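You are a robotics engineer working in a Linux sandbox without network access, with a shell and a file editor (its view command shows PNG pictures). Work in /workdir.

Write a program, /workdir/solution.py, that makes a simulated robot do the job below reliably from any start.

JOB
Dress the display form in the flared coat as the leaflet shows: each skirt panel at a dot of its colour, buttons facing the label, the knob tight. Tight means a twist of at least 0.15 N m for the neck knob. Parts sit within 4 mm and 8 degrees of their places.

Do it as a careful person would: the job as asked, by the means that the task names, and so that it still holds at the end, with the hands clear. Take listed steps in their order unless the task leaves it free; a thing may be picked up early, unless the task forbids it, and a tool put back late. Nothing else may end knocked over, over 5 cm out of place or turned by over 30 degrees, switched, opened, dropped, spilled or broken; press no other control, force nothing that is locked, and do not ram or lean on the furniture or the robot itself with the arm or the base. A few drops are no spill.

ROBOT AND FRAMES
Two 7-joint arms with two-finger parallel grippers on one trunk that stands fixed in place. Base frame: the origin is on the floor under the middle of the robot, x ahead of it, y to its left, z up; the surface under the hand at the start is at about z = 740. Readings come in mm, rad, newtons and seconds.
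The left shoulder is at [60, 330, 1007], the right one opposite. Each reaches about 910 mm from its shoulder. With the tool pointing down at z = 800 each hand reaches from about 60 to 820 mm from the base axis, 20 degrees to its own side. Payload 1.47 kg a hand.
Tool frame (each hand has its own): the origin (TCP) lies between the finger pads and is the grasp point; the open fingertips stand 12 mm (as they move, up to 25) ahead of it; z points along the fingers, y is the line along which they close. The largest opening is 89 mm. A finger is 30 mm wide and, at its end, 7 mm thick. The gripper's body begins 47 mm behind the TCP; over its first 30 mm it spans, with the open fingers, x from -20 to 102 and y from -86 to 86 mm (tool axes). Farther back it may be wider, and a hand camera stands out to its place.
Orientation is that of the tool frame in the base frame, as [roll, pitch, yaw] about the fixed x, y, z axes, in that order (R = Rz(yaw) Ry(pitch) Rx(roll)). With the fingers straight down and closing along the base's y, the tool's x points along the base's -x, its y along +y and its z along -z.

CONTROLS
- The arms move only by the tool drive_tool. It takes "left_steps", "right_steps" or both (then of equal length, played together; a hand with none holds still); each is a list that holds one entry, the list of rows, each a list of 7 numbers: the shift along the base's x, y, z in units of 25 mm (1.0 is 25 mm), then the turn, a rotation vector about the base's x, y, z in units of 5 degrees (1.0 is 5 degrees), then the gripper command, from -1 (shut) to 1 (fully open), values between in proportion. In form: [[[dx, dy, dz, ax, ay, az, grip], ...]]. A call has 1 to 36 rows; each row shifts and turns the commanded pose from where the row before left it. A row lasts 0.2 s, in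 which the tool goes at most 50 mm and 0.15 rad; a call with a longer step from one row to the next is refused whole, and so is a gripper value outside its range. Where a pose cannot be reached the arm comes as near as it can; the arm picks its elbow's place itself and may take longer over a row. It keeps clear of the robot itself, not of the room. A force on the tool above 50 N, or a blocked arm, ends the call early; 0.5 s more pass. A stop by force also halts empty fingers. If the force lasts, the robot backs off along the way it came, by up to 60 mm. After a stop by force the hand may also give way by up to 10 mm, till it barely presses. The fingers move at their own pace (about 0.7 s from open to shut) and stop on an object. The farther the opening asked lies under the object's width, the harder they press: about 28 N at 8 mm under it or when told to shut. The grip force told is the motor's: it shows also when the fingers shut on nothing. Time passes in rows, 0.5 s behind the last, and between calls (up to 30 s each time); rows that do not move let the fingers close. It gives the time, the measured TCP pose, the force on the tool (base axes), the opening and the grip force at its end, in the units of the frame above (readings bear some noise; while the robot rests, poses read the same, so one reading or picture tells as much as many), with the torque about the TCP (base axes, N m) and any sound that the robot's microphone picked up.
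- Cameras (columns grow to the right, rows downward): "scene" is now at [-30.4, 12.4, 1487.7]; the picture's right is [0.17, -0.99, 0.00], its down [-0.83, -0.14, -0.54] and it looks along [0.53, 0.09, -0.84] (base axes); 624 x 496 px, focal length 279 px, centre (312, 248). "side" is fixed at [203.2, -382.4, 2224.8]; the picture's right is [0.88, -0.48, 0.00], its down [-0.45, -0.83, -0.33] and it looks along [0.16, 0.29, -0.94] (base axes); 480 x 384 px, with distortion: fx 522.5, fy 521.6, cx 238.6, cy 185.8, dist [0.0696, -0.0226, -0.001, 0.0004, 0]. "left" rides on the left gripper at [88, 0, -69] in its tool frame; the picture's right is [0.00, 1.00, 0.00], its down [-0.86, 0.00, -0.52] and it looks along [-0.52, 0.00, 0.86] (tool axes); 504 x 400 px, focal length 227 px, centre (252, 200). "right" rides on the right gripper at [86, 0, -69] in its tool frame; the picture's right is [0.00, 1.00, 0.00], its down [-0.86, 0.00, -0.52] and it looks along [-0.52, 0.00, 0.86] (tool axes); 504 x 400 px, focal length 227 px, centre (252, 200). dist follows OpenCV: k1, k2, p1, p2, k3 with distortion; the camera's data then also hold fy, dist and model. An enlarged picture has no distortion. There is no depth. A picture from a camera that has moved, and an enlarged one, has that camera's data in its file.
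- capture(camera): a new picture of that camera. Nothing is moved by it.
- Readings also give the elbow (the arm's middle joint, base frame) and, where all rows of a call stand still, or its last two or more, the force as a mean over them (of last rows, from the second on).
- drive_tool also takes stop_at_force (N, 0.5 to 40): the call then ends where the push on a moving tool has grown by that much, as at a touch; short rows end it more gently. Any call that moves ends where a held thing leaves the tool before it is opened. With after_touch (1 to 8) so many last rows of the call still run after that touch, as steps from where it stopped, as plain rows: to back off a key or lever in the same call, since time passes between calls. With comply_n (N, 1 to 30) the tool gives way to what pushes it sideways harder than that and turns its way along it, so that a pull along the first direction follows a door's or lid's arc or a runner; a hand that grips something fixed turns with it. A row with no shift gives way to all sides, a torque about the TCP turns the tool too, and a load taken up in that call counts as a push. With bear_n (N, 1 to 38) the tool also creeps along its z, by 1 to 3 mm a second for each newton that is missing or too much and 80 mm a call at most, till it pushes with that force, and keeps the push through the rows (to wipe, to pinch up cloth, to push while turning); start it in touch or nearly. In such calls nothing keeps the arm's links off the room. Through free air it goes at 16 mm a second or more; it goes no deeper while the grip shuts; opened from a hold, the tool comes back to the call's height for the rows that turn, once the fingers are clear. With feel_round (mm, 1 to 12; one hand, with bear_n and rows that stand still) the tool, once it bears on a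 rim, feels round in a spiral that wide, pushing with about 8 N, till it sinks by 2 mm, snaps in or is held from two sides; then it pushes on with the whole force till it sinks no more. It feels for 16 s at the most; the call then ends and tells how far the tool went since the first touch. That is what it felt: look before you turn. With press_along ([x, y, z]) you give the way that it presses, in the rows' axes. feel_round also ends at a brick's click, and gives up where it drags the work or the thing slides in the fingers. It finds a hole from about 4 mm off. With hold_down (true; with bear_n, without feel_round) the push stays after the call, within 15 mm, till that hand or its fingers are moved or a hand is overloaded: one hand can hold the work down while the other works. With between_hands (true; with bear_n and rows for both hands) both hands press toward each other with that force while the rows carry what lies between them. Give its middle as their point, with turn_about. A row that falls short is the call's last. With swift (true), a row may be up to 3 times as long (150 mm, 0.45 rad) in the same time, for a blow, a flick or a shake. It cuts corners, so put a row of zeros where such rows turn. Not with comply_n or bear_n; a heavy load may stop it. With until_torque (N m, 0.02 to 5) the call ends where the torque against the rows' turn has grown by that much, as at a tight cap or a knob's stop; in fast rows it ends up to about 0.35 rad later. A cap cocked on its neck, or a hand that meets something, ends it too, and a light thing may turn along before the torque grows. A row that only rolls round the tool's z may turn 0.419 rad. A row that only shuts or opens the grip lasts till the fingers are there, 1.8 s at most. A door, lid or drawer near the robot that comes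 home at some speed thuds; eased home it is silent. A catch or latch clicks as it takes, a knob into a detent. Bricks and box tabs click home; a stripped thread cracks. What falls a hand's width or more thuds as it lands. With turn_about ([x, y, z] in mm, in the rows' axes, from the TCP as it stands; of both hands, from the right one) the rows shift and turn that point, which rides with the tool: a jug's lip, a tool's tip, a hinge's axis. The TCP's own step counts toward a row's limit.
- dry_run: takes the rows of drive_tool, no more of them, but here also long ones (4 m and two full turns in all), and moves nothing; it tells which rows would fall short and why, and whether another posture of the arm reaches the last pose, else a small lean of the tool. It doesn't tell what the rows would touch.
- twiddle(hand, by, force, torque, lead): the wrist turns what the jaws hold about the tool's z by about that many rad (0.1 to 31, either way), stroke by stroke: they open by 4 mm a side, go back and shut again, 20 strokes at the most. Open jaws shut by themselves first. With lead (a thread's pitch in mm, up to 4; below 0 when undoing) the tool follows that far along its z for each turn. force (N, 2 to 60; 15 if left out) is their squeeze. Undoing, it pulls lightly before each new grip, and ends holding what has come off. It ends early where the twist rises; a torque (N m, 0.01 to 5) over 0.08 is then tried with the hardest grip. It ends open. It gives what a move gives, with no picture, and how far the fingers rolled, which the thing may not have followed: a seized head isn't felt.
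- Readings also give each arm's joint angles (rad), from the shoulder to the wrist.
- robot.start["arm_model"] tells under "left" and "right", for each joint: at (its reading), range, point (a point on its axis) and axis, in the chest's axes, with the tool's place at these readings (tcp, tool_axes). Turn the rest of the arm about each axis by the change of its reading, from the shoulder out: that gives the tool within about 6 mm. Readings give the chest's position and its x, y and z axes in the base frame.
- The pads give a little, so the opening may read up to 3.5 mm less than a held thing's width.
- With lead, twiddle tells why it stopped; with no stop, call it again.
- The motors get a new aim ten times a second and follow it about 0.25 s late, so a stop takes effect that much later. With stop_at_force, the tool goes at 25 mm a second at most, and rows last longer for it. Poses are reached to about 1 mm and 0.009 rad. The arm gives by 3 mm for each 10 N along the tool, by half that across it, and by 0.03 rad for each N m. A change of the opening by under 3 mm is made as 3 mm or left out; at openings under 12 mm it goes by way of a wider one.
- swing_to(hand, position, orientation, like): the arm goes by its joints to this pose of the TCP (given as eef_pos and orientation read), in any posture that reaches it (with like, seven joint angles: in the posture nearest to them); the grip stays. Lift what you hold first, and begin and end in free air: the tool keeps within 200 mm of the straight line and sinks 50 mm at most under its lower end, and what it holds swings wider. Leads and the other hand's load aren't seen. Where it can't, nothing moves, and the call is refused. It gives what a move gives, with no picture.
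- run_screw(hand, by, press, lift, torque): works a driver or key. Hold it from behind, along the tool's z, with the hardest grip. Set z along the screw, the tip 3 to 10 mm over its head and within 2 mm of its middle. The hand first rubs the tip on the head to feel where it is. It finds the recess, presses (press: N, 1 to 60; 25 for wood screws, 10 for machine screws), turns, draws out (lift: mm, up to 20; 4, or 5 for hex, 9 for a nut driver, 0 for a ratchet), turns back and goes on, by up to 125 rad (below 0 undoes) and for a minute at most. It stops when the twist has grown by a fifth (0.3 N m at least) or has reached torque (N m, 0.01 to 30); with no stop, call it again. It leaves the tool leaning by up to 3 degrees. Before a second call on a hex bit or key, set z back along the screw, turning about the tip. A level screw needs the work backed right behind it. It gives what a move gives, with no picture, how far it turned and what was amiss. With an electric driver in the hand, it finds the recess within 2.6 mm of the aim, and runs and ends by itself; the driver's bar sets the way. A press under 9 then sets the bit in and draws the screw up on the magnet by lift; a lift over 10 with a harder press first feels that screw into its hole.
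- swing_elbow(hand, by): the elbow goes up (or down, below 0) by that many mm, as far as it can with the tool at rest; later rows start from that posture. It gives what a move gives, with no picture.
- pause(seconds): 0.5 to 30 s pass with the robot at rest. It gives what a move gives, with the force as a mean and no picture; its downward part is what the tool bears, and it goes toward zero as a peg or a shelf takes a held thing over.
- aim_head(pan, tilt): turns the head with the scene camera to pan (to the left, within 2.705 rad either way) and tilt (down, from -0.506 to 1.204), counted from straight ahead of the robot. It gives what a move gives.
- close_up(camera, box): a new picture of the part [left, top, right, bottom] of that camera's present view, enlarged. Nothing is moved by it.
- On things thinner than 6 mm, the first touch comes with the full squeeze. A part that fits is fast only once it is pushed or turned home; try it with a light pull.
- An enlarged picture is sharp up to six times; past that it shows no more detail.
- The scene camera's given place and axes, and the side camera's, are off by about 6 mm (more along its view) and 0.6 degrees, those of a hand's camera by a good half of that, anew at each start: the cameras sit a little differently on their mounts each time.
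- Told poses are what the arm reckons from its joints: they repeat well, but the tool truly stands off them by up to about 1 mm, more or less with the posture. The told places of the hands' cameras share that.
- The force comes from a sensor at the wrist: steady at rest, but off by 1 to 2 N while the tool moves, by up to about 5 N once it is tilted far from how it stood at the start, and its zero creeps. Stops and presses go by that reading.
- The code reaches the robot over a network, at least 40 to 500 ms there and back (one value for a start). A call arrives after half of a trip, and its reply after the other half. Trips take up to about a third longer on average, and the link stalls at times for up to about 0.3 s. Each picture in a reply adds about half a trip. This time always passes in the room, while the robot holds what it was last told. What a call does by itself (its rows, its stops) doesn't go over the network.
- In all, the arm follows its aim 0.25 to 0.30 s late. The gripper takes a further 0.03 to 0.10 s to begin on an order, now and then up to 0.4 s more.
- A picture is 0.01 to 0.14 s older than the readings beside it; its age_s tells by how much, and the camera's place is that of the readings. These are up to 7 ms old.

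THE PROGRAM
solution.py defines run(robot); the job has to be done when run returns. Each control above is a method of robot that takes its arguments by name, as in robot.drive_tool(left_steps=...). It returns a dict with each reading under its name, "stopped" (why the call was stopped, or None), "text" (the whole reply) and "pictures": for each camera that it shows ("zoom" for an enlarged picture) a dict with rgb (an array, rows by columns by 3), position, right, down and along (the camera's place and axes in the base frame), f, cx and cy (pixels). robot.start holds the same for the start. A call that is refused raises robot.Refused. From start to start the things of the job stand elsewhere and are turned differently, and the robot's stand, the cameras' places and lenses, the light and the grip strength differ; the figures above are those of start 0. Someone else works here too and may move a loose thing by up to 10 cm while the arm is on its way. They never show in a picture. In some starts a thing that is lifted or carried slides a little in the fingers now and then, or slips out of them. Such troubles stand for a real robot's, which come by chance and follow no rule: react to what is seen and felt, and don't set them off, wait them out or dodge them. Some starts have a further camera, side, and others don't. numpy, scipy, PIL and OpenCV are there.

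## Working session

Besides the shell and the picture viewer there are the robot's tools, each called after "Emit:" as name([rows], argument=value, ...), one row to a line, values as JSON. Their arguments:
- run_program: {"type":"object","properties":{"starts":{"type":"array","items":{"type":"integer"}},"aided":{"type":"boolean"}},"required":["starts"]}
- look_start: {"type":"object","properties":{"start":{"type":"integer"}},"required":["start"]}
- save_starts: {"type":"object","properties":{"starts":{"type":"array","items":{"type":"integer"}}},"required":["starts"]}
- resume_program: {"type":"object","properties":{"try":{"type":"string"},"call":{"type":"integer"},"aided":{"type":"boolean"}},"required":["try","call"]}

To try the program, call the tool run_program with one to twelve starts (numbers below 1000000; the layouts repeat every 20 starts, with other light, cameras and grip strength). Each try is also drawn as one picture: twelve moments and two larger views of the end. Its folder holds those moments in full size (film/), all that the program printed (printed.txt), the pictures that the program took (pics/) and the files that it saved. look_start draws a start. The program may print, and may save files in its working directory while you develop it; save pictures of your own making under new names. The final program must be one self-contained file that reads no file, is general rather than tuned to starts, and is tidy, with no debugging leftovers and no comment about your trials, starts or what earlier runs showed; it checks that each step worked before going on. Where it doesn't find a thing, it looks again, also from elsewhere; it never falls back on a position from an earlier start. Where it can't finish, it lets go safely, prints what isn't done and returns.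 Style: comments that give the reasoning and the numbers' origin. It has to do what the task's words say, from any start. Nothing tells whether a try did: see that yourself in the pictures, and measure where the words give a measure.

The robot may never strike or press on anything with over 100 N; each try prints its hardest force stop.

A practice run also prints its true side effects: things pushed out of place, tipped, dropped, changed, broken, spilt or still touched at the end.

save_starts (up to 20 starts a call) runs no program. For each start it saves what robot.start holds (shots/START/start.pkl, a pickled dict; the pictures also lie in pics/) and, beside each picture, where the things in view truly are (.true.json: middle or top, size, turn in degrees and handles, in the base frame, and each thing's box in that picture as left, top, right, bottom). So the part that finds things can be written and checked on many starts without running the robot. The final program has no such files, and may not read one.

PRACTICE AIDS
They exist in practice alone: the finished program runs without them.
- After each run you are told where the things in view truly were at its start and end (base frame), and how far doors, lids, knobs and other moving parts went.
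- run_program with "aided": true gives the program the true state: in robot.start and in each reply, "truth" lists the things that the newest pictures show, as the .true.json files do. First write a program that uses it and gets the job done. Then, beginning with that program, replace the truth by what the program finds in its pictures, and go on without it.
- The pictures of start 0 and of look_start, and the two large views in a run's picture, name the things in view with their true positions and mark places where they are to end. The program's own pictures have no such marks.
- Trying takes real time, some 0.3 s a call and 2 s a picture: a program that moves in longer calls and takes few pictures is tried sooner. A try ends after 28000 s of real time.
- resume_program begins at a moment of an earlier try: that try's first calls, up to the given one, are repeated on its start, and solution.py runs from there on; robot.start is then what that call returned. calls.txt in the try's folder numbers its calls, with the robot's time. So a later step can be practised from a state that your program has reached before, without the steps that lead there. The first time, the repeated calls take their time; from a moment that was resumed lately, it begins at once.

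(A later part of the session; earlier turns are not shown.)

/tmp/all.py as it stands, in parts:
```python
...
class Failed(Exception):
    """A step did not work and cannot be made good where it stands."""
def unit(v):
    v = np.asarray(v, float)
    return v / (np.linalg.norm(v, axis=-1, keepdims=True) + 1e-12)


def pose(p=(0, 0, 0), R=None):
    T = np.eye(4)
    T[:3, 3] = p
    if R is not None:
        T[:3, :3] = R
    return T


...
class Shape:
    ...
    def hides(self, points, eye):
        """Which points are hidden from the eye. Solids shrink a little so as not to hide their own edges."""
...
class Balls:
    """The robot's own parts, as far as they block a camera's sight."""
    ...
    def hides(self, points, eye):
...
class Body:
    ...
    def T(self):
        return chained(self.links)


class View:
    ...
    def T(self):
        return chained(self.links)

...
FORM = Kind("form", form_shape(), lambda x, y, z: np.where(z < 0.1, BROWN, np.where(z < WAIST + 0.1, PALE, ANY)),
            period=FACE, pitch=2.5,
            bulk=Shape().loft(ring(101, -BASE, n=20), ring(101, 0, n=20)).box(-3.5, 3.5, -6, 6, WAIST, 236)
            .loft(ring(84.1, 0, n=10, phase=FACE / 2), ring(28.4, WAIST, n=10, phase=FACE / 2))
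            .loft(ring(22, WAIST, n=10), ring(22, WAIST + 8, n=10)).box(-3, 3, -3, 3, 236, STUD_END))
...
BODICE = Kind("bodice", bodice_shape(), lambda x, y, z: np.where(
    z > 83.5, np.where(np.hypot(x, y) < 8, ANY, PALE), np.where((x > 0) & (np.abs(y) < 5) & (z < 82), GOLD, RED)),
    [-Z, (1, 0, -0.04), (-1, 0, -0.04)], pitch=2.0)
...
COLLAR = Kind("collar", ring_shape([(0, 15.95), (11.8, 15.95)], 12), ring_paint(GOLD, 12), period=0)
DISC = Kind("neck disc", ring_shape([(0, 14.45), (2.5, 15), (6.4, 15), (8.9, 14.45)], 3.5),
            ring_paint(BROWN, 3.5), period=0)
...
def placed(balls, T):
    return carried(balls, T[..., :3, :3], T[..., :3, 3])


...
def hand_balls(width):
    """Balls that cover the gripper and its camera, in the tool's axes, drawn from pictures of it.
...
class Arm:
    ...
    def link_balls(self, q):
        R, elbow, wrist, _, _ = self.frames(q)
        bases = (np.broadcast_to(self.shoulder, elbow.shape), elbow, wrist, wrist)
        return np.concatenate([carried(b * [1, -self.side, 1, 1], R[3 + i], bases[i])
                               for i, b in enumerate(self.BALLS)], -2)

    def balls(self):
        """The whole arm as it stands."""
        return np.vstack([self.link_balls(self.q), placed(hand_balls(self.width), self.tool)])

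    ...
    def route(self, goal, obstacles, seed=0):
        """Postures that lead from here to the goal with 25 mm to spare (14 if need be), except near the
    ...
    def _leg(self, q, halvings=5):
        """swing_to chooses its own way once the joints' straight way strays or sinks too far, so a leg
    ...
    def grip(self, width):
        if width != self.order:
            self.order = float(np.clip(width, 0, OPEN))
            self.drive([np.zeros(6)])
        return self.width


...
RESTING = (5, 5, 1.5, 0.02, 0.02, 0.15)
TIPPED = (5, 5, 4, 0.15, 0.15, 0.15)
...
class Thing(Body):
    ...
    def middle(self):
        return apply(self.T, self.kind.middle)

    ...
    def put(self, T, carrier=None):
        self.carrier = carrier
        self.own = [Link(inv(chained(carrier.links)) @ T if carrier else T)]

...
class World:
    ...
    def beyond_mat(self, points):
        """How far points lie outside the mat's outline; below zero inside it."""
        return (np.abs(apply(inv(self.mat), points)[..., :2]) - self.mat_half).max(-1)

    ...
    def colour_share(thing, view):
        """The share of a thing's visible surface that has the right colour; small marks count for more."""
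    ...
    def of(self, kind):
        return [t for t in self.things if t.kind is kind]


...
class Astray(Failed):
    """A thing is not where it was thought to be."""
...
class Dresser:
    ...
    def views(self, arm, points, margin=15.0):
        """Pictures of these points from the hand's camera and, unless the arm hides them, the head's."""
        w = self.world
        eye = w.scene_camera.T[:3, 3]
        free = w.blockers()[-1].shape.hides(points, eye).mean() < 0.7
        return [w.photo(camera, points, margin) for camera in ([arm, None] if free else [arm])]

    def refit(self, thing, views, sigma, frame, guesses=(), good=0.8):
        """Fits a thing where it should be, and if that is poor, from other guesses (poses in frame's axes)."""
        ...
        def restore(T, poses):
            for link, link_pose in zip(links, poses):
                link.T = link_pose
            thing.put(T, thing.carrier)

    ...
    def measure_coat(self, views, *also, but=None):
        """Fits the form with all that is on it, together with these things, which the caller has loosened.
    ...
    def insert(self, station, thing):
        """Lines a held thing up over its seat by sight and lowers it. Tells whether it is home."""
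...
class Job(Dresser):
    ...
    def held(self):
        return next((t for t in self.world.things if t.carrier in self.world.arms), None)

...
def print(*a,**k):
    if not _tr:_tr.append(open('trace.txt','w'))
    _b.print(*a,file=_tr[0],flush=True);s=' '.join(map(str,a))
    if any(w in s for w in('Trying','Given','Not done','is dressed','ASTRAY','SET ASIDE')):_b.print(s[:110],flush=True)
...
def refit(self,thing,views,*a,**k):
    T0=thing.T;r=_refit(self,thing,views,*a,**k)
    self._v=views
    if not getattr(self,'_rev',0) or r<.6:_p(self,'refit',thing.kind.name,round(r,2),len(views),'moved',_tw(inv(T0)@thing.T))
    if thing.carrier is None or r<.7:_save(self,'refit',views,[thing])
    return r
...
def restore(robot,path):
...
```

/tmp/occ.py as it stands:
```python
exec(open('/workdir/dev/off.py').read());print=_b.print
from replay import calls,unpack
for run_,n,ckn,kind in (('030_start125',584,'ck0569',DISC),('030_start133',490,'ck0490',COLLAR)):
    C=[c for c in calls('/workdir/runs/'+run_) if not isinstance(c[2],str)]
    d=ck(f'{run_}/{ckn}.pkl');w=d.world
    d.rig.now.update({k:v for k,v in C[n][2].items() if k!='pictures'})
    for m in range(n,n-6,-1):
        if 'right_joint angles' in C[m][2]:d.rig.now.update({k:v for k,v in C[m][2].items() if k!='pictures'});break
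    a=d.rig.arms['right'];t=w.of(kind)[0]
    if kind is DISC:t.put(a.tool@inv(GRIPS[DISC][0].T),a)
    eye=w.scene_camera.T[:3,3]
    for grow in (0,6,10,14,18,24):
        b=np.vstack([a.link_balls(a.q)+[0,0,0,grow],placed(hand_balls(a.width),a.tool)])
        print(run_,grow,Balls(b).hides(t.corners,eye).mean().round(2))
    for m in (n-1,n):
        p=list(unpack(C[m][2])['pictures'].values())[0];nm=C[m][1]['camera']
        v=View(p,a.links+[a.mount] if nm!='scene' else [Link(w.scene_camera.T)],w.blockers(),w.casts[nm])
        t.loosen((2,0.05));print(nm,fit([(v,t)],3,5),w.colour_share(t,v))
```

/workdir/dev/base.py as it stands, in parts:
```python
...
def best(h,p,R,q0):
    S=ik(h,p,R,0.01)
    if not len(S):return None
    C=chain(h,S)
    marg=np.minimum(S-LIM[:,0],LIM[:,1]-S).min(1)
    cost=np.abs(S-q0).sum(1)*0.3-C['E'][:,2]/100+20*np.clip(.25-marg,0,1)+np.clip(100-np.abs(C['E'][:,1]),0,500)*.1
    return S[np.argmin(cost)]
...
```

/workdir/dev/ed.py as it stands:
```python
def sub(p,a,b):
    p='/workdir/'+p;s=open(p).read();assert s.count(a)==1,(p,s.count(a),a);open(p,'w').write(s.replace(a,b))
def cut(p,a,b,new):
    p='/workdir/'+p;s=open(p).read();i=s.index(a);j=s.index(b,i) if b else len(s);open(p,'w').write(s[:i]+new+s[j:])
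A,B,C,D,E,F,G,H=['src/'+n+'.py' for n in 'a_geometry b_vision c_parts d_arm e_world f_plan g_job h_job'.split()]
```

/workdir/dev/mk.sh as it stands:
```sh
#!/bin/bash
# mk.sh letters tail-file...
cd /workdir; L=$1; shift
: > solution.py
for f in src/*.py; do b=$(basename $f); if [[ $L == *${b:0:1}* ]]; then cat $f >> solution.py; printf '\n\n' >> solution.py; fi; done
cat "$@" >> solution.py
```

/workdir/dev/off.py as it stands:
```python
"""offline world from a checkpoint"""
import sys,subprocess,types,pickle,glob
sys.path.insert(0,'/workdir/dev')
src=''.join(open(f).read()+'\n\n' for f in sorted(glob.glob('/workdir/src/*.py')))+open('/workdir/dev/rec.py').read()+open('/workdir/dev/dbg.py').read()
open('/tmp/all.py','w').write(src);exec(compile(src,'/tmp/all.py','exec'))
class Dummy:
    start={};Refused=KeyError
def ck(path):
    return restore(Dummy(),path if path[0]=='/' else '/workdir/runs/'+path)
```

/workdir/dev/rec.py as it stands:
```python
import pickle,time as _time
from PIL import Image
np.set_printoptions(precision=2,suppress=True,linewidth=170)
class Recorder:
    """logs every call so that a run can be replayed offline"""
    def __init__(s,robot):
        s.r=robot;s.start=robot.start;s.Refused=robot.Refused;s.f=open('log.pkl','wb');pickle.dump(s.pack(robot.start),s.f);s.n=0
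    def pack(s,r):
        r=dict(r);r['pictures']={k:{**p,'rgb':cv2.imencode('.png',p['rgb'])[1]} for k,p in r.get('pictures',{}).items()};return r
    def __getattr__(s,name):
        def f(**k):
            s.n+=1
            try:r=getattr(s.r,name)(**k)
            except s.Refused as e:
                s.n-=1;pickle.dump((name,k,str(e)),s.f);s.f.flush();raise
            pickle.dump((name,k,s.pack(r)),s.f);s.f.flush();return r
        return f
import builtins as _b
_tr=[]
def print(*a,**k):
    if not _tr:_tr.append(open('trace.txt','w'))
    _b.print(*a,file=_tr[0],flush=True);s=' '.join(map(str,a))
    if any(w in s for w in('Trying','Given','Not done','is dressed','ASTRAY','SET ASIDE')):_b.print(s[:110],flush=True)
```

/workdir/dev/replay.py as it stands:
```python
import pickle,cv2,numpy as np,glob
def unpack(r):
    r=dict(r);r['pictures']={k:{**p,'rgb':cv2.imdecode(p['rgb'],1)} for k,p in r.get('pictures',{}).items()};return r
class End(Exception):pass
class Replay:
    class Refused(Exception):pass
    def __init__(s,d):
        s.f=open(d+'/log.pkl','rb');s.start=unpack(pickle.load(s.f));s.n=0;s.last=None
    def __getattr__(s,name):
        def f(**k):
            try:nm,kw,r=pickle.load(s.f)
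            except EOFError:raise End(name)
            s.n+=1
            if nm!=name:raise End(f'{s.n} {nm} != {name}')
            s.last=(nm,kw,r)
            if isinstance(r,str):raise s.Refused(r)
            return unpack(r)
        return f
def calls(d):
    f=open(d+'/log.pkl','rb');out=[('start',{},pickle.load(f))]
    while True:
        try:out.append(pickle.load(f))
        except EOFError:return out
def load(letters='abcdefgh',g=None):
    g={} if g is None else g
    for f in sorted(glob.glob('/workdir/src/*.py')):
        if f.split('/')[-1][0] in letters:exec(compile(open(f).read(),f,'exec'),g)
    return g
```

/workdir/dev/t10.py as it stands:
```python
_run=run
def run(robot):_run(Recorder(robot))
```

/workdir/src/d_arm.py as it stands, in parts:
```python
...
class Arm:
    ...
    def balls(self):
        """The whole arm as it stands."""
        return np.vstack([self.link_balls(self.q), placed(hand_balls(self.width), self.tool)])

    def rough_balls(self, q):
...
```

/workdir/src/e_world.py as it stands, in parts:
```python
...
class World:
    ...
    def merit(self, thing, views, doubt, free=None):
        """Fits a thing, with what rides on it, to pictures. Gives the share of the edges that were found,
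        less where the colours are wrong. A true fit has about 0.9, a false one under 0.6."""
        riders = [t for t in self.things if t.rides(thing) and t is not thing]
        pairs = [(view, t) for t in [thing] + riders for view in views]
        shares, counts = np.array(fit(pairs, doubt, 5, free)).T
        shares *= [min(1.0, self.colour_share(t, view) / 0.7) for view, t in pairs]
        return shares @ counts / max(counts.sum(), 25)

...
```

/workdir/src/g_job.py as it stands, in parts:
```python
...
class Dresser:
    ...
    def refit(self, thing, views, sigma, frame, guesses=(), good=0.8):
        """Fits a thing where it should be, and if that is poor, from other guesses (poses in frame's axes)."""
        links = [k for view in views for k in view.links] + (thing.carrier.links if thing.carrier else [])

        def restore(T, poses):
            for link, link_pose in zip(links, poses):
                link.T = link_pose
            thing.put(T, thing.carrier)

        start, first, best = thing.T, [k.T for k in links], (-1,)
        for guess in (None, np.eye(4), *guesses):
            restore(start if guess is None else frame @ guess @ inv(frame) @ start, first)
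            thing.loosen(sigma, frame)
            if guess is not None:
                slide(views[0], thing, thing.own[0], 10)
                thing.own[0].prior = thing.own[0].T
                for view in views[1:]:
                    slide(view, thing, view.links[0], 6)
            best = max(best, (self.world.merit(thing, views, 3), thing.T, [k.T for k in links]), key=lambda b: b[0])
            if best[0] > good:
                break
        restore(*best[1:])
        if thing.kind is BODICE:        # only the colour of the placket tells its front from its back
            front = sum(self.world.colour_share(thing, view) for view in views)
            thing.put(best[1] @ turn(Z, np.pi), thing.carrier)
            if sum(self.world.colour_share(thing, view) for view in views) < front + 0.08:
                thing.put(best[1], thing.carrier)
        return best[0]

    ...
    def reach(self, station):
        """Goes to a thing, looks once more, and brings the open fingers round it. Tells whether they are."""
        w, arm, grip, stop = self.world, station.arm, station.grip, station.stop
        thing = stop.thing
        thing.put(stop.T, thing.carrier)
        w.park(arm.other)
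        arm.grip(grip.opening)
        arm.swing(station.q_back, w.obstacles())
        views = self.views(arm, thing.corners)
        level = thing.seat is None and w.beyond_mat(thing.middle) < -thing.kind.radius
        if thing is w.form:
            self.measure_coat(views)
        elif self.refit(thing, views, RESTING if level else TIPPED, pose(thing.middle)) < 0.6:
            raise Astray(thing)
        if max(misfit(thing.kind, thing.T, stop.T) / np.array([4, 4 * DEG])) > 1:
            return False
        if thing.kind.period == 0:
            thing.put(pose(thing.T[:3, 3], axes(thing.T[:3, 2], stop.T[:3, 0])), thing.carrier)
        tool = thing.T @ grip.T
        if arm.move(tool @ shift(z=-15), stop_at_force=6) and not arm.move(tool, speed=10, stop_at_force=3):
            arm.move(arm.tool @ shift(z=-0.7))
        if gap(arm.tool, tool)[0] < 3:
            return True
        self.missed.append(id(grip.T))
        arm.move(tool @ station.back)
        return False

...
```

```bash
cd /workdir; python3 - <<'E'
exec(open('/workdir/dev/ed.py').read())
sub(D,'''        """The whole arm as it stands."""
        return np.vstack([self.link_balls(self.q), placed(hand_balls(self.width), self.tool)])
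''','''        """The whole arm as it stands, drawn large enough to fill the gaps between the links' balls."""
        shoulder = [(*(self.shoulder + z * Z), 95) for z in (-150, -75, 0, 50)]
        return np.vstack([shoulder, self.link_balls(self.q) + (0, 0, 0, 14), placed(hand_balls(self.width), self.tool)])
''')
sub(E,'''        shares *= [min(1.0, self.colour_share(t, view) / 0.7) for view, t in pairs]
''','''        # Seen from above, the sheen on the disc's polished top takes up to half of its colour.
        enough = 0.4 if thing.kind is DISC and thing in self.things else 0.7
        shares *= [min(1.0, self.colour_share(t, view) / enough) for view, t in pairs]
''')
sub(G,'''        restore(*best[1:])
        if thing.kind is BODICE:''','''        if best[0] < 0.6 and len(views) == 2:       # the arm may hide more from the head than it should
            restore(start, first)
            return self.refit(thing, views[:1], sigma, frame, guesses, good)
        restore(*best[1:])
        if thing.kind is BODICE:''')
sub(G,'''        level = thing.seat is None and w.beyond_mat(thing.middle) < -thing.kind.radius
        if thing is w.form:
            self.measure_coat(views)
        elif self.refit(thing, views, RESTING if level else TIPPED, pose(thing.middle)) < 0.6:
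            raise Astray(thing)
''','''        level = thing.seat is None and w.beyond_mat(thing.middle) < -thing.kind.radius
        if thing is w.form:
            self.measure_coat(views)
        elif self.refit(thing, views, RESTING if level else TIPPED, pose(thing.middle)) < 0.6:
            self.missed.append(id(grip.T))      # if it is there after all, it will be seen from elsewhere
            thing.put(stop.T, thing.carrier)
            raise Astray(thing)
''')
E
cat > /tmp/occ2.py <<'E'
exec(open('/tmp/occ.py').read().split('for run_')[0])
run_,n='030_start133',490
C=[c for c in calls('/workdir/runs/'+run_) if not isinstance(c[2],str)]
d=ck(f'{run_}/ck0490.pkl');w=d.world;a=d.rig.arms['right'];t=w.of(COLLAR)[0];eye=w.scene_camera.T[:3,3]
print(Balls(a.balls()).hides(t.corners,eye).mean())
u=unit(t.middle-eye)
for b in a.balls()[:21]:print(b.round(), (np.linalg.norm(np.cross(b[:3]-eye,u))-b[3]).round())
E
python3 /tmp/occ2.py
```

```text
0.15950920245398773
[  60. -330.  857.   95.] 60.0
[  60. -330.  932.   95.] 29.0
[  60. -330. 1007.   95.] 10.0
[  60. -330. 1057.   95.] 6.0
[  38. -423. 1049.   94.] 84.0
[  44. -460. 1115.   76.] 144.0
[  60. -518. 1150.   74.] 201.0
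[  79. -572. 1179.   76.] 252.0
[  49. -613. 1125.   72.] 278.0
[ 113. -636. 1126.   74.] 278.0
[ 192. -634. 1134.   72.] 275.0
[ 249. -616. 1115.   66.] 261.0
[ 277. -608. 1100.   64.] 253.0
[ 315. -570. 1092.   56.] 240.0
[ 361. -539. 1076.   52.] 235.0
[ 400. -542. 1044.   60.] 233.0
[ 392. -591. 1022.   62.] 241.0
[ 389. -612. 1012.   58.] 251.0
[ 352. -591. 1024.   60.] 225.0
[ 318. -591. 1037.   60.] 219.0
[ 311. -576. 1006.   60.] 188.0
```

```bash
cd /workdir; cat > dev/chaos.py <<'E'
# dev only: lets go of things on the way, to try the recovery
HEADS=[[0.171,1.002],[0.117,0.864],[0.131,0.949],[0.166,0.881],[-0.005,0.878],[0.15,0.949],[0.25,0.913],[0.178,1.023],[-0.108,1.0],[-0.003,0.895],[0.243,0.911],[0.302,0.983],[-0.066,0.969],[-0.009,1.0],[0.038,0.939],[0.175,0.967],[0.08,0.887],[0.026,0.866],[0.047,0.997],[0.058,0.925]]
CH={}
_ji=Job.__init__
def _init(self,robot):
    _ji(self,robot);lay=int(np.argmin(np.abs(np.array(HEADS)-robot.start['head pan, tilt']).sum(1)))
    CH.update(job=self,plan=dict(PLANS.get(lay,{})),rng=np.random.default_rng(lay+SEED),skip=0);print('layout',lay,CH['plan'])
Job.__init__=_init
_sw2=Arm.swing
def swing(self,goal,obs):
    t=CH['job'].held()
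    if t and t.carrier is self and CH['plan'].get(t.kind.name,0)>0 and t.kind is not FORM and not getattr(CH['job'],'_aside',0):
        if CH['skip']>0:CH['skip']-=1
        elif (route:=self.route(goal,obs)):
            CH['plan'][t.kind.name]-=1;route=[self.q]+route;CH['skip']=1 if CH['plan'][t.kind.name] else 0
            f=CH['rng'].uniform(0.15,0.85)*(len(route)-1);k=int(f)
            for q in route[1:k+1]+[route[k]+(f-k)*(route[k+1]-route[k])]:self._leg(q)
            print('CHAOS drop',t.kind.name,t.middle.round(0),t.T[2,:3].round(2))
            order=self.order;self.grip(min(89,self.width+25));self.grip(order)
            raise Failed('chaos drop')
    _sw2(self,goal,obs)
Arm.swing=swing
_sv=World.survey
def survey(self):
    if CH['plan'].get('survey',0):
        CH['plan']['survey']-=1
        f=self.read_marks
        def bad(v):raise Failed('chaos survey')
        self.read_marks=bad
    _sv(self)
World.survey=survey
_fa2=Job.find_again
def find_again(self,t):
    try:_fa2(self,t)
    finally:
        r=self.rig.robot.r.capture(camera='scene');self.rig.robot.n+=1;pickle.dump(('capture',{'camera':'scene'},self.rig.robot.pack(r)),self.rig.robot.f)
        print('   truth',[(x['name'][-5:],x['centre'],x.get('tilt')) for x in r.get('truth',[]) if x['name'].split()[-1]==t.kind.name.split()[-1] and x['centre'][2]<825])
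Job.find_again=find_again
E
cat > dev/c1.py <<'E'
SEED=0
PLANS={0:{'red panel':2,'cream panel':2,'survey':1},2:{'red panel':2,'cream panel':2},4:{'sleeve':2,'collar':1},10:{'belt':1,'neck disc':1,'knob':1},12:{'cream panel':2,'bodice':1,'sleeve':1},16:{'red panel':2,'sleeve':1,'knob':1}}
E
dev/mk.sh abcdefgh dev/rec.py dev/dbg.py dev/c1.py dev/chaos.py dev/t10.py; python3 -c "
import json,glob
print(json.load(open(sorted(glob.glob('/workdir/shots/0/pics/*.true.json'))[0]))['things'][0])"
```

```text
{'name': 'skirt panel', 'centre': [358.0, 323.0, 755.0], 'size': [50.0, 76.0, 123.0], 'yaw': 180.0, 'tilt': 62, 'foot_top_z': [692.0, 817.0], 'box': [281, 66, 386, 106]}
```

Emit:
run_program(starts=[0,2,4,10,12,16], aided=true)

```text
start 0: the program ran to its end; ended at 295 s after 145 calls; force stops 0; side effects: none; picture: runs/031_start0/film.png
truly, at the start (base frame, mm): skirt panel middle [358.0, 323.0, 755.0], turned 180.0 degrees; skirt panel middle [424.0, 323.0, 755.0], turned 180.0 degrees; skirt panel middle [490.0, 323.0, 755.0], turned 180.0 degrees; skirt panel middle [556.0, 323.0, 755.0], turned 180.0 degrees; skirt panel middle [622.0, 323.0, 755.0], turned 180.0 degrees; skirt panel middle [358.0, -103.0, 755.0], turned 0.0 degrees; skirt panel middle [424.0, -103.0, 755.0], turned 0.0 degrees; skirt panel middle [490.0, -103.0, 755.0], turned 0.0 degrees; skirt panel middle [556.0, -103.0, 755.0], turned 0.0 degrees; skirt panel middle [622.0, -103.0, 755.0], turned 0.0 degrees; coat sleeve middle [570.0, 507.0, 816.0], turned 90.0 degrees; coat sleeve middle [570.0, 443.0, 816.0], turned -90.0 degrees; waist belt middle [320.0, -313.0, 754.0], turned -35.0 degrees; coat bodice middle [337.0, 472.0, 799.0], turned 92.0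 degrees; stand collar middle [644.0, -308.0, 755.0], turned -28.0 degrees; neck disc middle [530.0, -305.0, 753.0], turned -5.0 degrees
truly, at the end (base frame, mm): skirt panel middle [358.0, 323.0, 755.0], turned 180.0 degrees; skirt panel middle [487.0, 184.0, 809.0], turned -163.0 degrees; skirt panel middle [490.0, 323.0, 755.0], turned 180.0 degrees; skirt panel middle [556.0, 323.0, 755.0], turned 180.0 degrees; skirt panel middle [622.0, 323.0, 755.0], turned 180.0 degrees; skirt panel middle [358.0, -103.0, 755.0], turned 0.0 degrees; skirt panel middle [424.0, -103.0, 755.0], turned 0.0 degrees; skirt panel middle [490.0, -103.0, 755.0], turned 0.0 degrees; skirt panel middle [556.0, -103.0, 755.0], turned 0.0 degrees; skirt panel middle [622.0, -103.0, 755.0], turned 0.0 degrees; coat sleeve middle [570.0, 507.0, 816.0], turned 90.0 degrees; coat sleeve middle [570.0, 443.0, 816.0], turned -90.0 degrees; waist belt middle [320.0, -313.0, 754.0], turned -35.0 degrees; coat bodice middle [337.0, 472.0, 799.0], turned 92.0 degrees; stand collar middle [644.0, -308.0, 755.0], turned -28.0 degrees; neck disc middle [530.0, -305.0, 753.0], turned -5.0 degrees
Trying again: chaos drop.
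[93 202s] ASTRAY red panel [488. 182. 913.] left
Given up: the red panel is not to be found again.
Not done: 5 x red panel, 5 x cream panel, 1 x belt, 1 x bodice, 2 x sleeve, 1 x collar, 1 x neck disc, 1 x kno

start 2: the program ran to its end; ended at 747 s after 351 calls; force stops 0; side effects: none; picture: runs/031_start2/film.png
truly, at the start (base frame, mm): skirt panel middle [408.0, 323.0, 755.0], turned 180.0 degrees; skirt panel middle [474.0, 323.0, 755.0], turned 180.0 degrees; skirt panel middle [540.0, 323.0, 755.0], turned 180.0 degrees; skirt panel middle [606.0, 323.0, 755.0], turned 180.0 degrees; skirt panel middle [672.0, 323.0, 755.0], turned 180.0 degrees; skirt panel middle [408.0, -103.0, 755.0], turned 0.0 degrees; skirt panel middle [474.0, -103.0, 755.0], turned 0.0 degrees; skirt panel middle [540.0, -103.0, 755.0], turned 0.0 degrees; skirt panel middle [606.0, -103.0, 755.0], turned 0.0 degrees; skirt panel middle [672.0, -103.0, 755.0], turned 0.0 degrees; coat sleeve middle [620.0, 507.0, 816.0], turned 90.0 degrees; coat sleeve middle [620.0, 443.0, 816.0], turned -90.0 degrees; waist belt middle [582.0, -321.0, 755.0], turned 51.0 degrees; coat bodice middle [500.0, 464.0, 799.0], turned -34.0 degrees; stand collar middle [352.0, -191.0, 752.0], turned 8.0 degrees; neck disc middle [366.0, -259.0, 753.0], turned -15.0 degrees
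truly, at the end (base frame, mm): skirt panel middle [543.0, 62.0, 830.0], turned -18.0 degrees; skirt panel middle [414.0, 173.0, 760.0], turned -19.0 degrees; skirt panel middle [601.0, 80.0, 830.0], turned 54.0 degrees; skirt panel middle [602.0, 142.0, 830.0], turned 126.0 degrees; skirt panel middle [543.0, 162.0, 830.0], turned -162.0 degrees; skirt panel middle [408.0, -103.0, 755.0], turned 0.0 degrees; skirt panel middle [474.0, -103.0, 755.0], turned 0.0 degrees; skirt panel middle [540.0, -103.0, 755.0], turned 0.0 degrees; skirt panel middle [606.0, -103.0, 755.0], turned 0.0 degrees; skirt panel middle [672.0, -103.0, 755.0], turned 0.0 degrees; coat sleeve middle [620.0, 506.0, 815.0], turned 90.0 degrees; coat sleeve middle [620.0, 444.0, 815.0], turned -90.0 degrees; waist belt middle [582.0, -321.0, 755.0], turned 51.0 degrees; coat bodice middle [500.0, 464.0, 799.0], turned -34.0 degrees; stand collar middle [352.0, -191.0, 752.0], turned 8.0 degrees; neck disc middle [366.0, -259.0, 753.0], turned -15.0 degrees
Trying again: chaos drop.
[53 134s] ASTRAY red panel [485. 179. 901.] left
Trying again: chaos drop.
[109 224s] SET ASIDE red panel
[109 224s] ASTRAY red panel [433. 269. 745.] None
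[203 385s] ASTRAY red panel [529. 302. 766.] None
[236 431s] ASTRAY red panel [414. 173. 760.] None
[242 443s] ASTRAY red panel [414. 173. 761.] None
[247 459s] ASTRAY red panel [415. 175. 760.] None
[252 474s] ASTRAY red panel [415. 175. 760.] None
[257 488s] ASTRAY red panel [415. 175. 760.] None
[262 502s] ASTRAY red panel [415. 175. 760.] None
[267 516s] ASTRAY red panel [415. 175. 760.] None
[272 529s] ASTRAY red panel [415. 175. 760.] None
[277 544s] ASTRAY red panel [416. 175. 759.] None
[282 558s] ASTRAY red panel [415. 175. 760.] None
[287 572s] ASTRAY red panel [415. 175. 760.] None
[292 586s] ASTRAY red panel [415. 175. 760.] None
[297 600s] ASTRAY red panel [415. 175. 760.] None
[302 613s] ASTRAY red panel [415. 175. 760.] None
[307 628s] ASTRAY red panel [414. 173. 761.] None
[312 641s] ASTRAY red panel [415. 175. 760.] None
[317 655s] ASTRAY red panel [415. 175. 760.] None
[322 668s] ASTRAY red panel [415. 175. 760.] None
[327 682s] ASTRAY red panel [415. 175. 760.] None
[332 695s] ASTRAY red panel [415. 175. 760.] None
[337 708s] ASTRAY red panel [414. 173. 761.] None
[342 720s] ASTRAY red panel [415. 175. 760.] None
Given up: it does not come right.
Not done: 1 x red panel, 5 x cream panel, 1 x belt, 1 x bodice, 2 x sleeve, 1 x collar, 1 x neck disc, 1 x kno

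start 4: the program ran to its end; ended at 1117 s after 571 calls; force stops 0; side effects: none; picture: runs/031_start4/film.png
truly, at the start (base frame, mm): skirt panel middle [458.0, 223.0, 755.0], turned 180.0 degrees; skirt panel middle [524.0, 223.0, 755.0], turned 180.0 degrees; skirt panel middle [590.0, 223.0, 755.0], turned 180.0 degrees; skirt panel middle [656.0, 223.0, 755.0], turned 180.0 degrees; skirt panel middle [722.0, 223.0, 755.0], turned 180.0 degrees; skirt panel middle [458.0, -203.0, 755.0], turned 0.0 degrees; skirt panel middle [524.0, -203.0, 755.0], turned 0.0 degrees; skirt panel middle [590.0, -203.0, 755.0], turned 0.0 degrees; skirt panel middle [656.0, -203.0, 755.0], turned 0.0 degrees; skirt panel middle [722.0, -203.0, 755.0], turned 0.0 degrees; coat sleeve middle [670.0, 407.0, 816.0], turned 90.0 degrees; coat sleeve middle [670.0, 343.0, 816.0], turned -90.0 degrees; waist belt middle [535.0, -373.0, 755.0], turned -143.0 degrees; coat bodice middle [505.0, 405.0, 799.0], turned 14.0 degrees; stand collar middle [669.0, -420.0, 755.0], turned -151.0 degrees; neck disc middle [613.0, -415.0, 753.0], turned -169.0 degrees
truly, at the end (base frame, mm): skirt panel middle [624.0, 55.0, 830.0], turned 126.0 degrees; skirt panel middle [565.0, -25.0, 830.0], turned -18.0 degrees; skirt panel middle [624.0, -6.0, 830.0], turned 54.0 degrees; skirt panel middle [529.0, 25.0, 830.0], turned -90.0 degrees; skirt panel middle [565.0, 75.0, 830.0], turned -162.0 degrees; skirt panel middle [597.0, -25.0, 830.0], turned 18.0 degrees; skirt panel middle [634.0, 24.0, 830.0], turned 90.0 degrees; skirt panel middle [598.0, 74.0, 830.0], turned 162.0 degrees; skirt panel middle [539.0, 55.0, 830.0], turned -126.0 degrees;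 skirt panel middle [539.0, -6.0, 830.0], turned -54.0 degrees; coat sleeve middle [582.0, 75.0, 941.0], turned 89.0 degrees; coat sleeve middle [699.0, -39.0, 758.0], turned -89.0 degrees; waist belt middle [581.0, 25.0, 898.0], turned -114.0 degrees; coat bodice middle [581.0, 25.0, 954.0], turned -91.0 degrees; stand collar middle [669.0, -420.0, 755.0], turned -151.0 degrees; neck disc middle [613.0, -415.0, 753.0], turned -169.0 degrees
Trying again: chaos drop.
[506 1000s] ASTRAY sleeve [ 634.  -17. 1002.] left
Trying again: there is no place to lay down the sleeve.
Given up: chaos drop.
[564 1111s] SET ASIDE sleeve
Not done: 1 x sleeve, 1 x collar, 1 x neck disc, 1 x knob.

start 10: the program ran to its end; ended at 877 s after 500 calls; force stops 0; side effects: form belt on the floor; picture: runs/031_start10/film.png
truly, at the start (base frame, mm): skirt panel middle [408.0, 373.0, 755.0], turned 180.0 degrees; skirt panel middle [474.0, 373.0, 755.0], turned 180.0 degrees; skirt panel middle [540.0, 373.0, 755.0], turned 180.0 degrees; skirt panel middle [606.0, 373.0, 755.0], turned 180.0 degrees; skirt panel middle [672.0, 373.0, 755.0], turned 180.0 degrees; skirt panel middle [408.0, -53.0, 755.0], turned 0.0 degrees; skirt panel middle [474.0, -53.0, 755.0], turned 0.0 degrees; skirt panel middle [540.0, -53.0, 755.0], turned 0.0 degrees; skirt panel middle [606.0, -53.0, 755.0], turned 0.0 degrees; skirt panel middle [672.0, -53.0, 755.0], turned 0.0 degrees; coat sleeve middle [620.0, 557.0, 816.0], turned 90.0 degrees; coat sleeve middle [620.0, 493.0, 816.0], turned -90.0 degrees; waist belt middle [564.0, -286.0, 754.0], turned 52.0 degrees; coat bodice middle [454.0, 582.0, 799.0], turned -168.0 degrees; stand collar middle [401.0, -219.0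, 755.0], turned -61.0 degrees; neck disc middle [565.0, -196.0, 753.0], turned -105.0 degrees
truly, at the end (base frame, mm): skirt panel middle [508.0, 159.0, 830.0], turned -90.0 degrees; skirt panel middle [545.0, 109.0, 830.0], turned -18.0 degrees; skirt panel middle [603.0, 128.0, 830.0], turned 54.0 degrees; skirt panel middle [603.0, 189.0, 830.0], turned 126.0 degrees; skirt panel middle [544.0, 209.0, 830.0], turned -162.0 degrees; skirt panel middle [576.0, 109.0, 830.0], turned 18.0 degrees; skirt panel middle [518.0, 128.0, 830.0], turned -54.0 degrees; skirt panel middle [613.0, 159.0, 830.0], turned 90.0 degrees; skirt panel middle [518.0, 189.0, 830.0], turned -126.0 degrees; skirt panel middle [577.0, 208.0, 830.0], turned 162.0 degrees; coat sleeve middle [620.0, 556.0, 815.0], turned 90.0 degrees; coat sleeve middle [620.0, 494.0, 815.0], turned -90.0 degrees; waist belt middle [627.0, 310.0, 6.0], turned 128.0 degrees; coat bodice middle [454.0, 582.0, 799.0], turned -168.0 degrees; stand collar middle [401.0, -219.0, 755.0], turned -61.0 degrees; neck disc middle [565.0, -196.0, 753.0], turned -105.0 degrees
Trying again: chaos drop.
[443 776s] ASTRAY belt [ 547.  116. 1058.] right
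Given up: the belt is not to be found again.
Not done: 1 x belt, 1 x bodice, 2 x sleeve, 1 x collar, 1 x neck disc, 1 x knob.

start 12: the program ran to its end; ended at 959 s after 430 calls; force stops 0; side effects: none; picture: runs/031_start12/film.png
truly, at the start (base frame, mm): skirt panel middle [358.0, 173.0, 755.0], turned 180.0 degrees; skirt panel middle [424.0, 173.0, 755.0], turned 180.0 degrees; skirt panel middle [490.0, 173.0, 755.0], turned 180.0 degrees; skirt panel middle [556.0, 173.0, 755.0], turned 180.0 degrees; skirt panel middle [622.0, 173.0, 755.0], turned 180.0 degrees; skirt panel middle [358.0, -253.0, 755.0], turned 0.0 degrees; skirt panel middle [424.0, -253.0, 755.0], turned 0.0 degrees; skirt panel middle [490.0, -253.0, 755.0], turned 0.0 degrees; skirt panel middle [556.0, -253.0, 755.0], turned 0.0 degrees; skirt panel middle [622.0, -253.0, 755.0], turned 0.0 degrees; coat sleeve middle [570.0, 357.0, 816.0], turned 90.0 degrees; coat sleeve middle [570.0, 293.0, 816.0], turned -90.0 degrees; waist belt middle [315.0, -400.0, 755.0], turned -109.0 degrees; coat bodice middle [459.0, 336.0, 799.0], turned -175.0 degrees; stand collar middle [624.0, -478.0, 755.0], turned 19.0 degrees; neck disc middle [356.0, -478.0, 753.0], turned 0.0 degrees
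truly, at the end (base frame, mm): skirt panel middle [458.0, -40.0, 830.0], turned -90.0 degrees; skirt panel middle [494.0, 10.0, 830.0], turned -162.0 degrees; skirt panel middle [494.0, -90.0, 830.0], turned -18.0 degrees; skirt panel middle [552.0, -9.0, 830.0], turned 126.0 degrees; skirt panel middle [552.0, -70.0, 830.0], turned 54.0 degrees; skirt panel middle [467.0, -70.0, 832.0], turned -54.0 degrees; skirt panel middle [532.0, -139.0, 809.0], turned 16.0 degrees; skirt panel middle [490.0, -253.0, 755.0], turned 0.0 degrees; skirt panel middle [556.0, -253.0, 755.0], turned 0.0 degrees; skirt panel middle [622.0, -253.0, 755.0], turned 0.0 degrees; coat sleeve middle [570.0, 356.0, 816.0], turned 90.0 degrees; coat sleeve middle [570.0, 294.0, 815.0], turned -90.0 degrees; waist belt middle [315.0, -400.0, 755.0], turned -109.0 degrees; coat bodice middle [459.0, 336.0, 799.0], turned -175.0 degrees; stand collar middle [624.0, -478.0, 755.0], turned 19.0 degrees; neck disc middle [356.0, -478.0, 753.0], turned 0.0 degrees
Trying again: chaos drop.
[245 461s] ASTRAY cream panel [ 387. -212.  842.] left
Trying again: chaos drop.
[306 574s] SET ASIDE cream panel
[306 574s] ASTRAY cream panel [ 442. -411.  744.] None
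Given up: the cream panel is not to be found again.
Not done: 4 x cream panel, 1 x belt, 1 x bodice, 2 x sleeve, 1 x collar, 1 x neck disc, 1 x knob.

start 16: the program ran to its end; ended at 1502 s after 727 calls; force stops 0; side effects: none; picture: runs/031_start16/film.png
truly, at the start (base frame, mm): skirt panel middle [458.0, 323.0, 755.0], turned 180.0 degrees; skirt panel middle [524.0, 323.0, 755.0], turned 180.0 degrees; skirt panel middle [590.0, 323.0, 755.0], turned 180.0 degrees; skirt panel middle [656.0, 323.0, 755.0], turned 180.0 degrees; skirt panel middle [722.0, 323.0, 755.0], turned 180.0 degrees; skirt panel middle [458.0, -103.0, 755.0], turned 0.0 degrees; skirt panel middle [524.0, -103.0, 755.0], turned 0.0 degrees; skirt panel middle [590.0, -103.0, 755.0], turned 0.0 degrees; skirt panel middle [656.0, -103.0, 755.0], turned 0.0 degrees; skirt panel middle [722.0, -103.0, 755.0], turned 0.0 degrees; coat sleeve middle [670.0, 507.0, 816.0], turned 90.0 degrees; coat sleeve middle [670.0, 443.0, 816.0], turned -90.0 degrees; waist belt middle [463.0, -283.0, 755.0], turned 51.0 degrees; coat bodice middle [600.0, 474.0, 799.0], turned -61.0 degrees; stand collar middle [544.0, -278.0, 755.0], turned -167.0 degrees; neck disc middle [703.0, -318.0, 753.0], turned -34.0 degrees
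truly, at the end (base frame, mm): skirt panel middle [594.0, 161.0, 830.0], turned -162.0 degrees; skirt panel middle [652.0, 79.0, 830.0], turned 54.0 degrees; skirt panel middle [593.0, 61.0, 830.0], turned -18.0 degrees; skirt panel middle [652.0, 142.0, 830.0], turned 126.0 degrees; skirt panel middle [557.0, 110.0, 830.0], turned -90.0 degrees; skirt panel middle [626.0, 160.0, 830.0], turned 162.0 degrees; skirt panel middle [662.0, 110.0, 830.0], turned 90.0 degrees; skirt panel middle [567.0, 80.0, 830.0], turned -54.0 degrees; skirt panel middle [568.0, 142.0, 830.0], turned -126.0 degrees; skirt panel middle [625.0, 61.0, 830.0], turned 18.0 degrees; coat sleeve middle [610.0, 161.0, 941.0], turned 89.0 degrees; coat sleeve middle [776.0, 266.0, 755.0], turned 159.0 degrees; waist belt middle [610.0, 111.0, 898.0], turned 55.0 degrees; coat bodice middle [610.0, 111.0, 954.0], turned -91.0 degrees; stand collar middle [544.0, -278.0, 755.0], turned -167.0 degrees; neck disc middle [703.0, -318.0, 753.0], turned -34.0 degrees
Trying again: chaos drop.
[52 147s] ASTRAY red panel [705. 306. 848.] left
Trying again: chaos drop.
[107 250s] SET ASIDE red panel
[107 250s] ASTRAY red panel [494. 178. 745.] None
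[188 416s] ASTRAY red panel [546. 333. 769.] None
[262 567s] ASTRAY red panel [433.  20. 757.] None
[287 633s] ASTRAY red panel [494. 304. 800.] None
Trying again: chaos drop.
[599 1276s] ASTRAY sleeve [702. 250. 930.] left
[633 1334s] ASTRAY sleeve [774. 264. 755.] None
[639 1344s] ASTRAY sleeve [775. 265. 755.] None
[644 1353s] ASTRAY sleeve [775. 265. 755.] None
[649 1362s] ASTRAY sleeve [775. 265. 755.] None
[654 1372s] ASTRAY sleeve [775. 265. 755.] None
[659 1382s] ASTRAY sleeve [775. 265. 755.] None
[664 1391s] ASTRAY sleeve [775. 265. 755.] None
[669 1401s] ASTRAY sleeve [775. 264. 755.] None
[674 1411s] ASTRAY sleeve [775. 265. 755.] None
[679 1420s] ASTRAY sleeve [775. 265. 755.] None
[684 1430s] ASTRAY sleeve [775. 265. 755.] None
[689 1440s] ASTRAY sleeve [775. 265. 755.] None
[694 1449s] ASTRAY sleeve [775. 265. 755.] None
[699 1458s] ASTRAY sleeve [775. 265. 755.] None
[704 1468s] ASTRAY sleeve [775. 265. 755.] None
[709 1477s] ASTRAY sleeve [775. 265. 755.] None
[714 1486s] ASTRAY sleeve [775. 265. 755.] None
Given up: it does not come right.
Not done: 1 x sleeve, 1 x collar, 1 x neck disc, 1 x knob.
```

```bash
cd /workdir/runs; ls 031_start0 031_start0/film | head -60; tail -12 031_start0/trace.txt | cut -c1-220; grep -n -A14 "CHAOS" 031_start12/trace.txt | grep -v "carried" | cut -c1-200 | head -60
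```

```text
031_start0:
calls.txt
ck0093.pkl
film
film.png
log.pkl
o0076_second.jpg
o0083_refit.jpg
pics
printed.txt
solution.py
trace.txt

031_start0/film:
00_0s.png
01_12s.png
02_31s.png
03_42s.png
04_76s.png
05_92s.png
06_111s.png
07_171s.png
08_203s.png
09_231s.png
10_276s.png
11_295s.png
survey [('form', 510.0, 110.0, 884.0), ('sleev', 571.0, 475.0, 807.0), ('bodic', 338.0, 473.0, 798.0), ('colla', 645.0, -310.0, 754.0), ('neck ', 530.0, -306.0, 753.0), ('knob', 641.0, -248.0, 762.0), ('belt', 320.0, -31
[83 187s] refit red panel 0.86 2 moved [ 0.2 -0.2 -0.2 -0.1  0.1  0.2]
[86 192s] take red panel left True cost 0.0 grip [0] w 10.1 F [ 0.3 -0.5  0.6]
[89 195s] refit red panel 0.83 2 moved [-0.7  0.1 -1.   0.3 -0.5 -0.4]
CHAOS drop red panel [488. 182. 913.] [0.04 0.   1.  ]
Trying again: chaos drop.
Looking again: the red panel has gone astray.
[93 202s] ASTRAY red panel [488. 182. 913.] left
[93 202s] checkpoint  283
   truth [('panel', [358.0, 323.0, 755.0], 62), ('panel', [487.0, 184.0, 809.0], 3), ('panel', [490.0, 323.0, 755.0], 62), ('panel', [556.0, 323.0, 755.0], 62), ('panel', [622.0, 323.0, 755.0], 62), ('panel', [358.0, -10
Given up: the red panel is not to be found again.
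Not done: 5 x red panel, 5 x cream panel, 1 x belt, 1 x bodice, 2 x sleeve, 1 x collar, 1 x neck disc, 1 x knob.
83:CHAOS drop cream panel [ 387. -212.  843.] [0.67 0.18 0.72]
84-Trying again: chaos drop.
85-Looking again: the cream panel has gone astray.
86-[245 461s] ASTRAY cream panel [ 387. -212.  842.] left
87-[245 461s] checkpoint  624
88-[256] second look cream panel 0.95 [ 391. -203.  758.] [ 0.89 -0.    0.46] -> (array([ 391., -202.,  756.]), array([ 0.88, -0.02,  0.47])) [np.float64(0.93)] 10
89-[256 481s] FOUND cream panel [ 391. -202.  756.] up [ 0.88 -0.02  0.47]
90-[256 481s] checkpoint  645
91-   truth [('panel', [391.0, -202.0, 755.0], 62), ('panel', [424.0, -253.0, 755.0], 62), ('panel', [490.0, -253.0, 755.0], 62), ('panel', [556.0, -253.0, 755.0], 62), ('panel', [622.0, -253.0, 755.0
92-[265 497s] refit cream panel 0.89 2 moved [-0.9  0.4 -1.   0.2  0.  -0.9]
93-[268 504s] take cream panel left True cost 0.6 grip [7] w 10.1 F [-0.6  0.2  0.6]
94-[271 506s] refit cream panel 0.87 2 moved [-0.1  0.8 -0.3  0.1  0.1 -0.4]
96-[275 511s] refit cream panel 0.96 1 moved [ 0.3 -0.1  0.1  0.1  0.1 -0. ]
97-[275 511s]   sight [22.5 -1.3 32.4  0.2 -2.3  0.2] F [-0.5  2.8  1.8] w 10.1
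--
109:CHAOS drop cream panel [ 537. -153.  872.] [ 0.14 -0.05  0.99]
110-Trying again: chaos drop.
112-[304]    stopped: row 18 (right hand): the force on the tool changed by as much as [-0.4 -0.3 -0.3]
113-[306 574s] SET ASIDE cream panel
114-[306 574s] ASTRAY cream panel [ 442. -411.  744.] None
115-[306 574s] checkpoint  743
116-[313] second look cream panel 0.69 [ 300. -250.  763.] [-0.84  0.44 -0.32] -> None [np.float64(0.37)] 60
117-[316] second look cream panel 0.6 [ 300. -337.  763.] [-0.85 -0.43 -0.32] -> None [np.float64(0.54)] 60
118-[320] second look cream panel 0.55 [ 294. -328.  754.] [-0.97 -0.07 -0.23] -> None [np.float64(0.48)] 60
119-[322] second look cream panel 0.48 [ 298. -459.  754.] [-0.65  0.65 -0.39] -> None [np.float64(0.44)] 60
120-[326] second look cream panel 0.66 [ 566. -133.  754.] [ 0.88 -0.06  0.46] -> None [np.float64(0.46)] 60
121-[328] second look cream panel 0.65 [ 561. -164.  762.] [-0.84 -0.36 -0.4 ] -> None [np.float64(0.57)] 60
122-[332] second look cream panel 0.33 [ 575. -504.  756.] [-0.67 -0.55 -0.5 ] -> None [np.float64(0.47)] 60
123-[334] second look cream panel 0.3 [ 593. -525.  759.] [-0.77 -0.38 -0.52] -> None [np.float64(0.22)] 60
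```

```bash
cd /workdir; cat > dev/pics.py <<'E'
"""pics.py RUN a b : writes /tmp/pN.png for pictures in calls a..b"""
import sys;sys.path.insert(0,'/workdir/dev')
from replay import *
d,a,b=sys.argv[1],int(sys.argv[2]),int(sys.argv[3])
C=[c for c in calls('/workdir/runs/'+d) if not isinstance(c[2],str)]
for i,(n,k,r) in enumerate(C):
    if a<=i<=b and n in('capture','close_up'):
        p=r['pictures'].get('zoom') or r['pictures'][k['camera']];cv2.imwrite(f'/tmp/p{i}.png',cv2.imdecode(p['rgb'],1)[...,::-1]);print(i,k['camera'],end='; ')
print()
E
python3 dev/pics.py 031_start0 94 104;python3 dev/pics.py 031_start12 320 330; python3 dev/pics.py 031_start2 236 246;python3 dev/pics.py 031_start16 630 640; cat dev/mont.py
```

```text
97 left; 101 left; 103 left; 
320 right; 322 right; 324 right; 326 right; 328 right; 330 right; 
236 scene; 239 left; 241 left; 242 scene; 244 left; 246 left; 
632 left; 633 scene; 636 left; 638 left; 639 scene; 
import sys
from PIL import Image, ImageDraw
# mont.py out cols scale files...
out=sys.argv[1];c=int(sys.argv[2]);s=float(sys.argv[3]);fs=sys.argv[4:]
ims=[Image.open(f).convert('RGB') for f in fs]
ims=[i.resize((int(i.width*s),int(i.height*s)),Image.LANCZOS) for i in ims]
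w=max(i.width for i in ims);h=max(i.height for i in ims)
W=Image.new('RGB',(w*c,h*((len(ims)+c-1)//c)))
for k,i in enumerate(ims):
    ImageDraw.Draw(i).text((3,3),fs[k].split('/')[-1],fill=(0,255,255))
    W.paste(i,((k%c)*w,(k//c)*h))
W.save(out)
```

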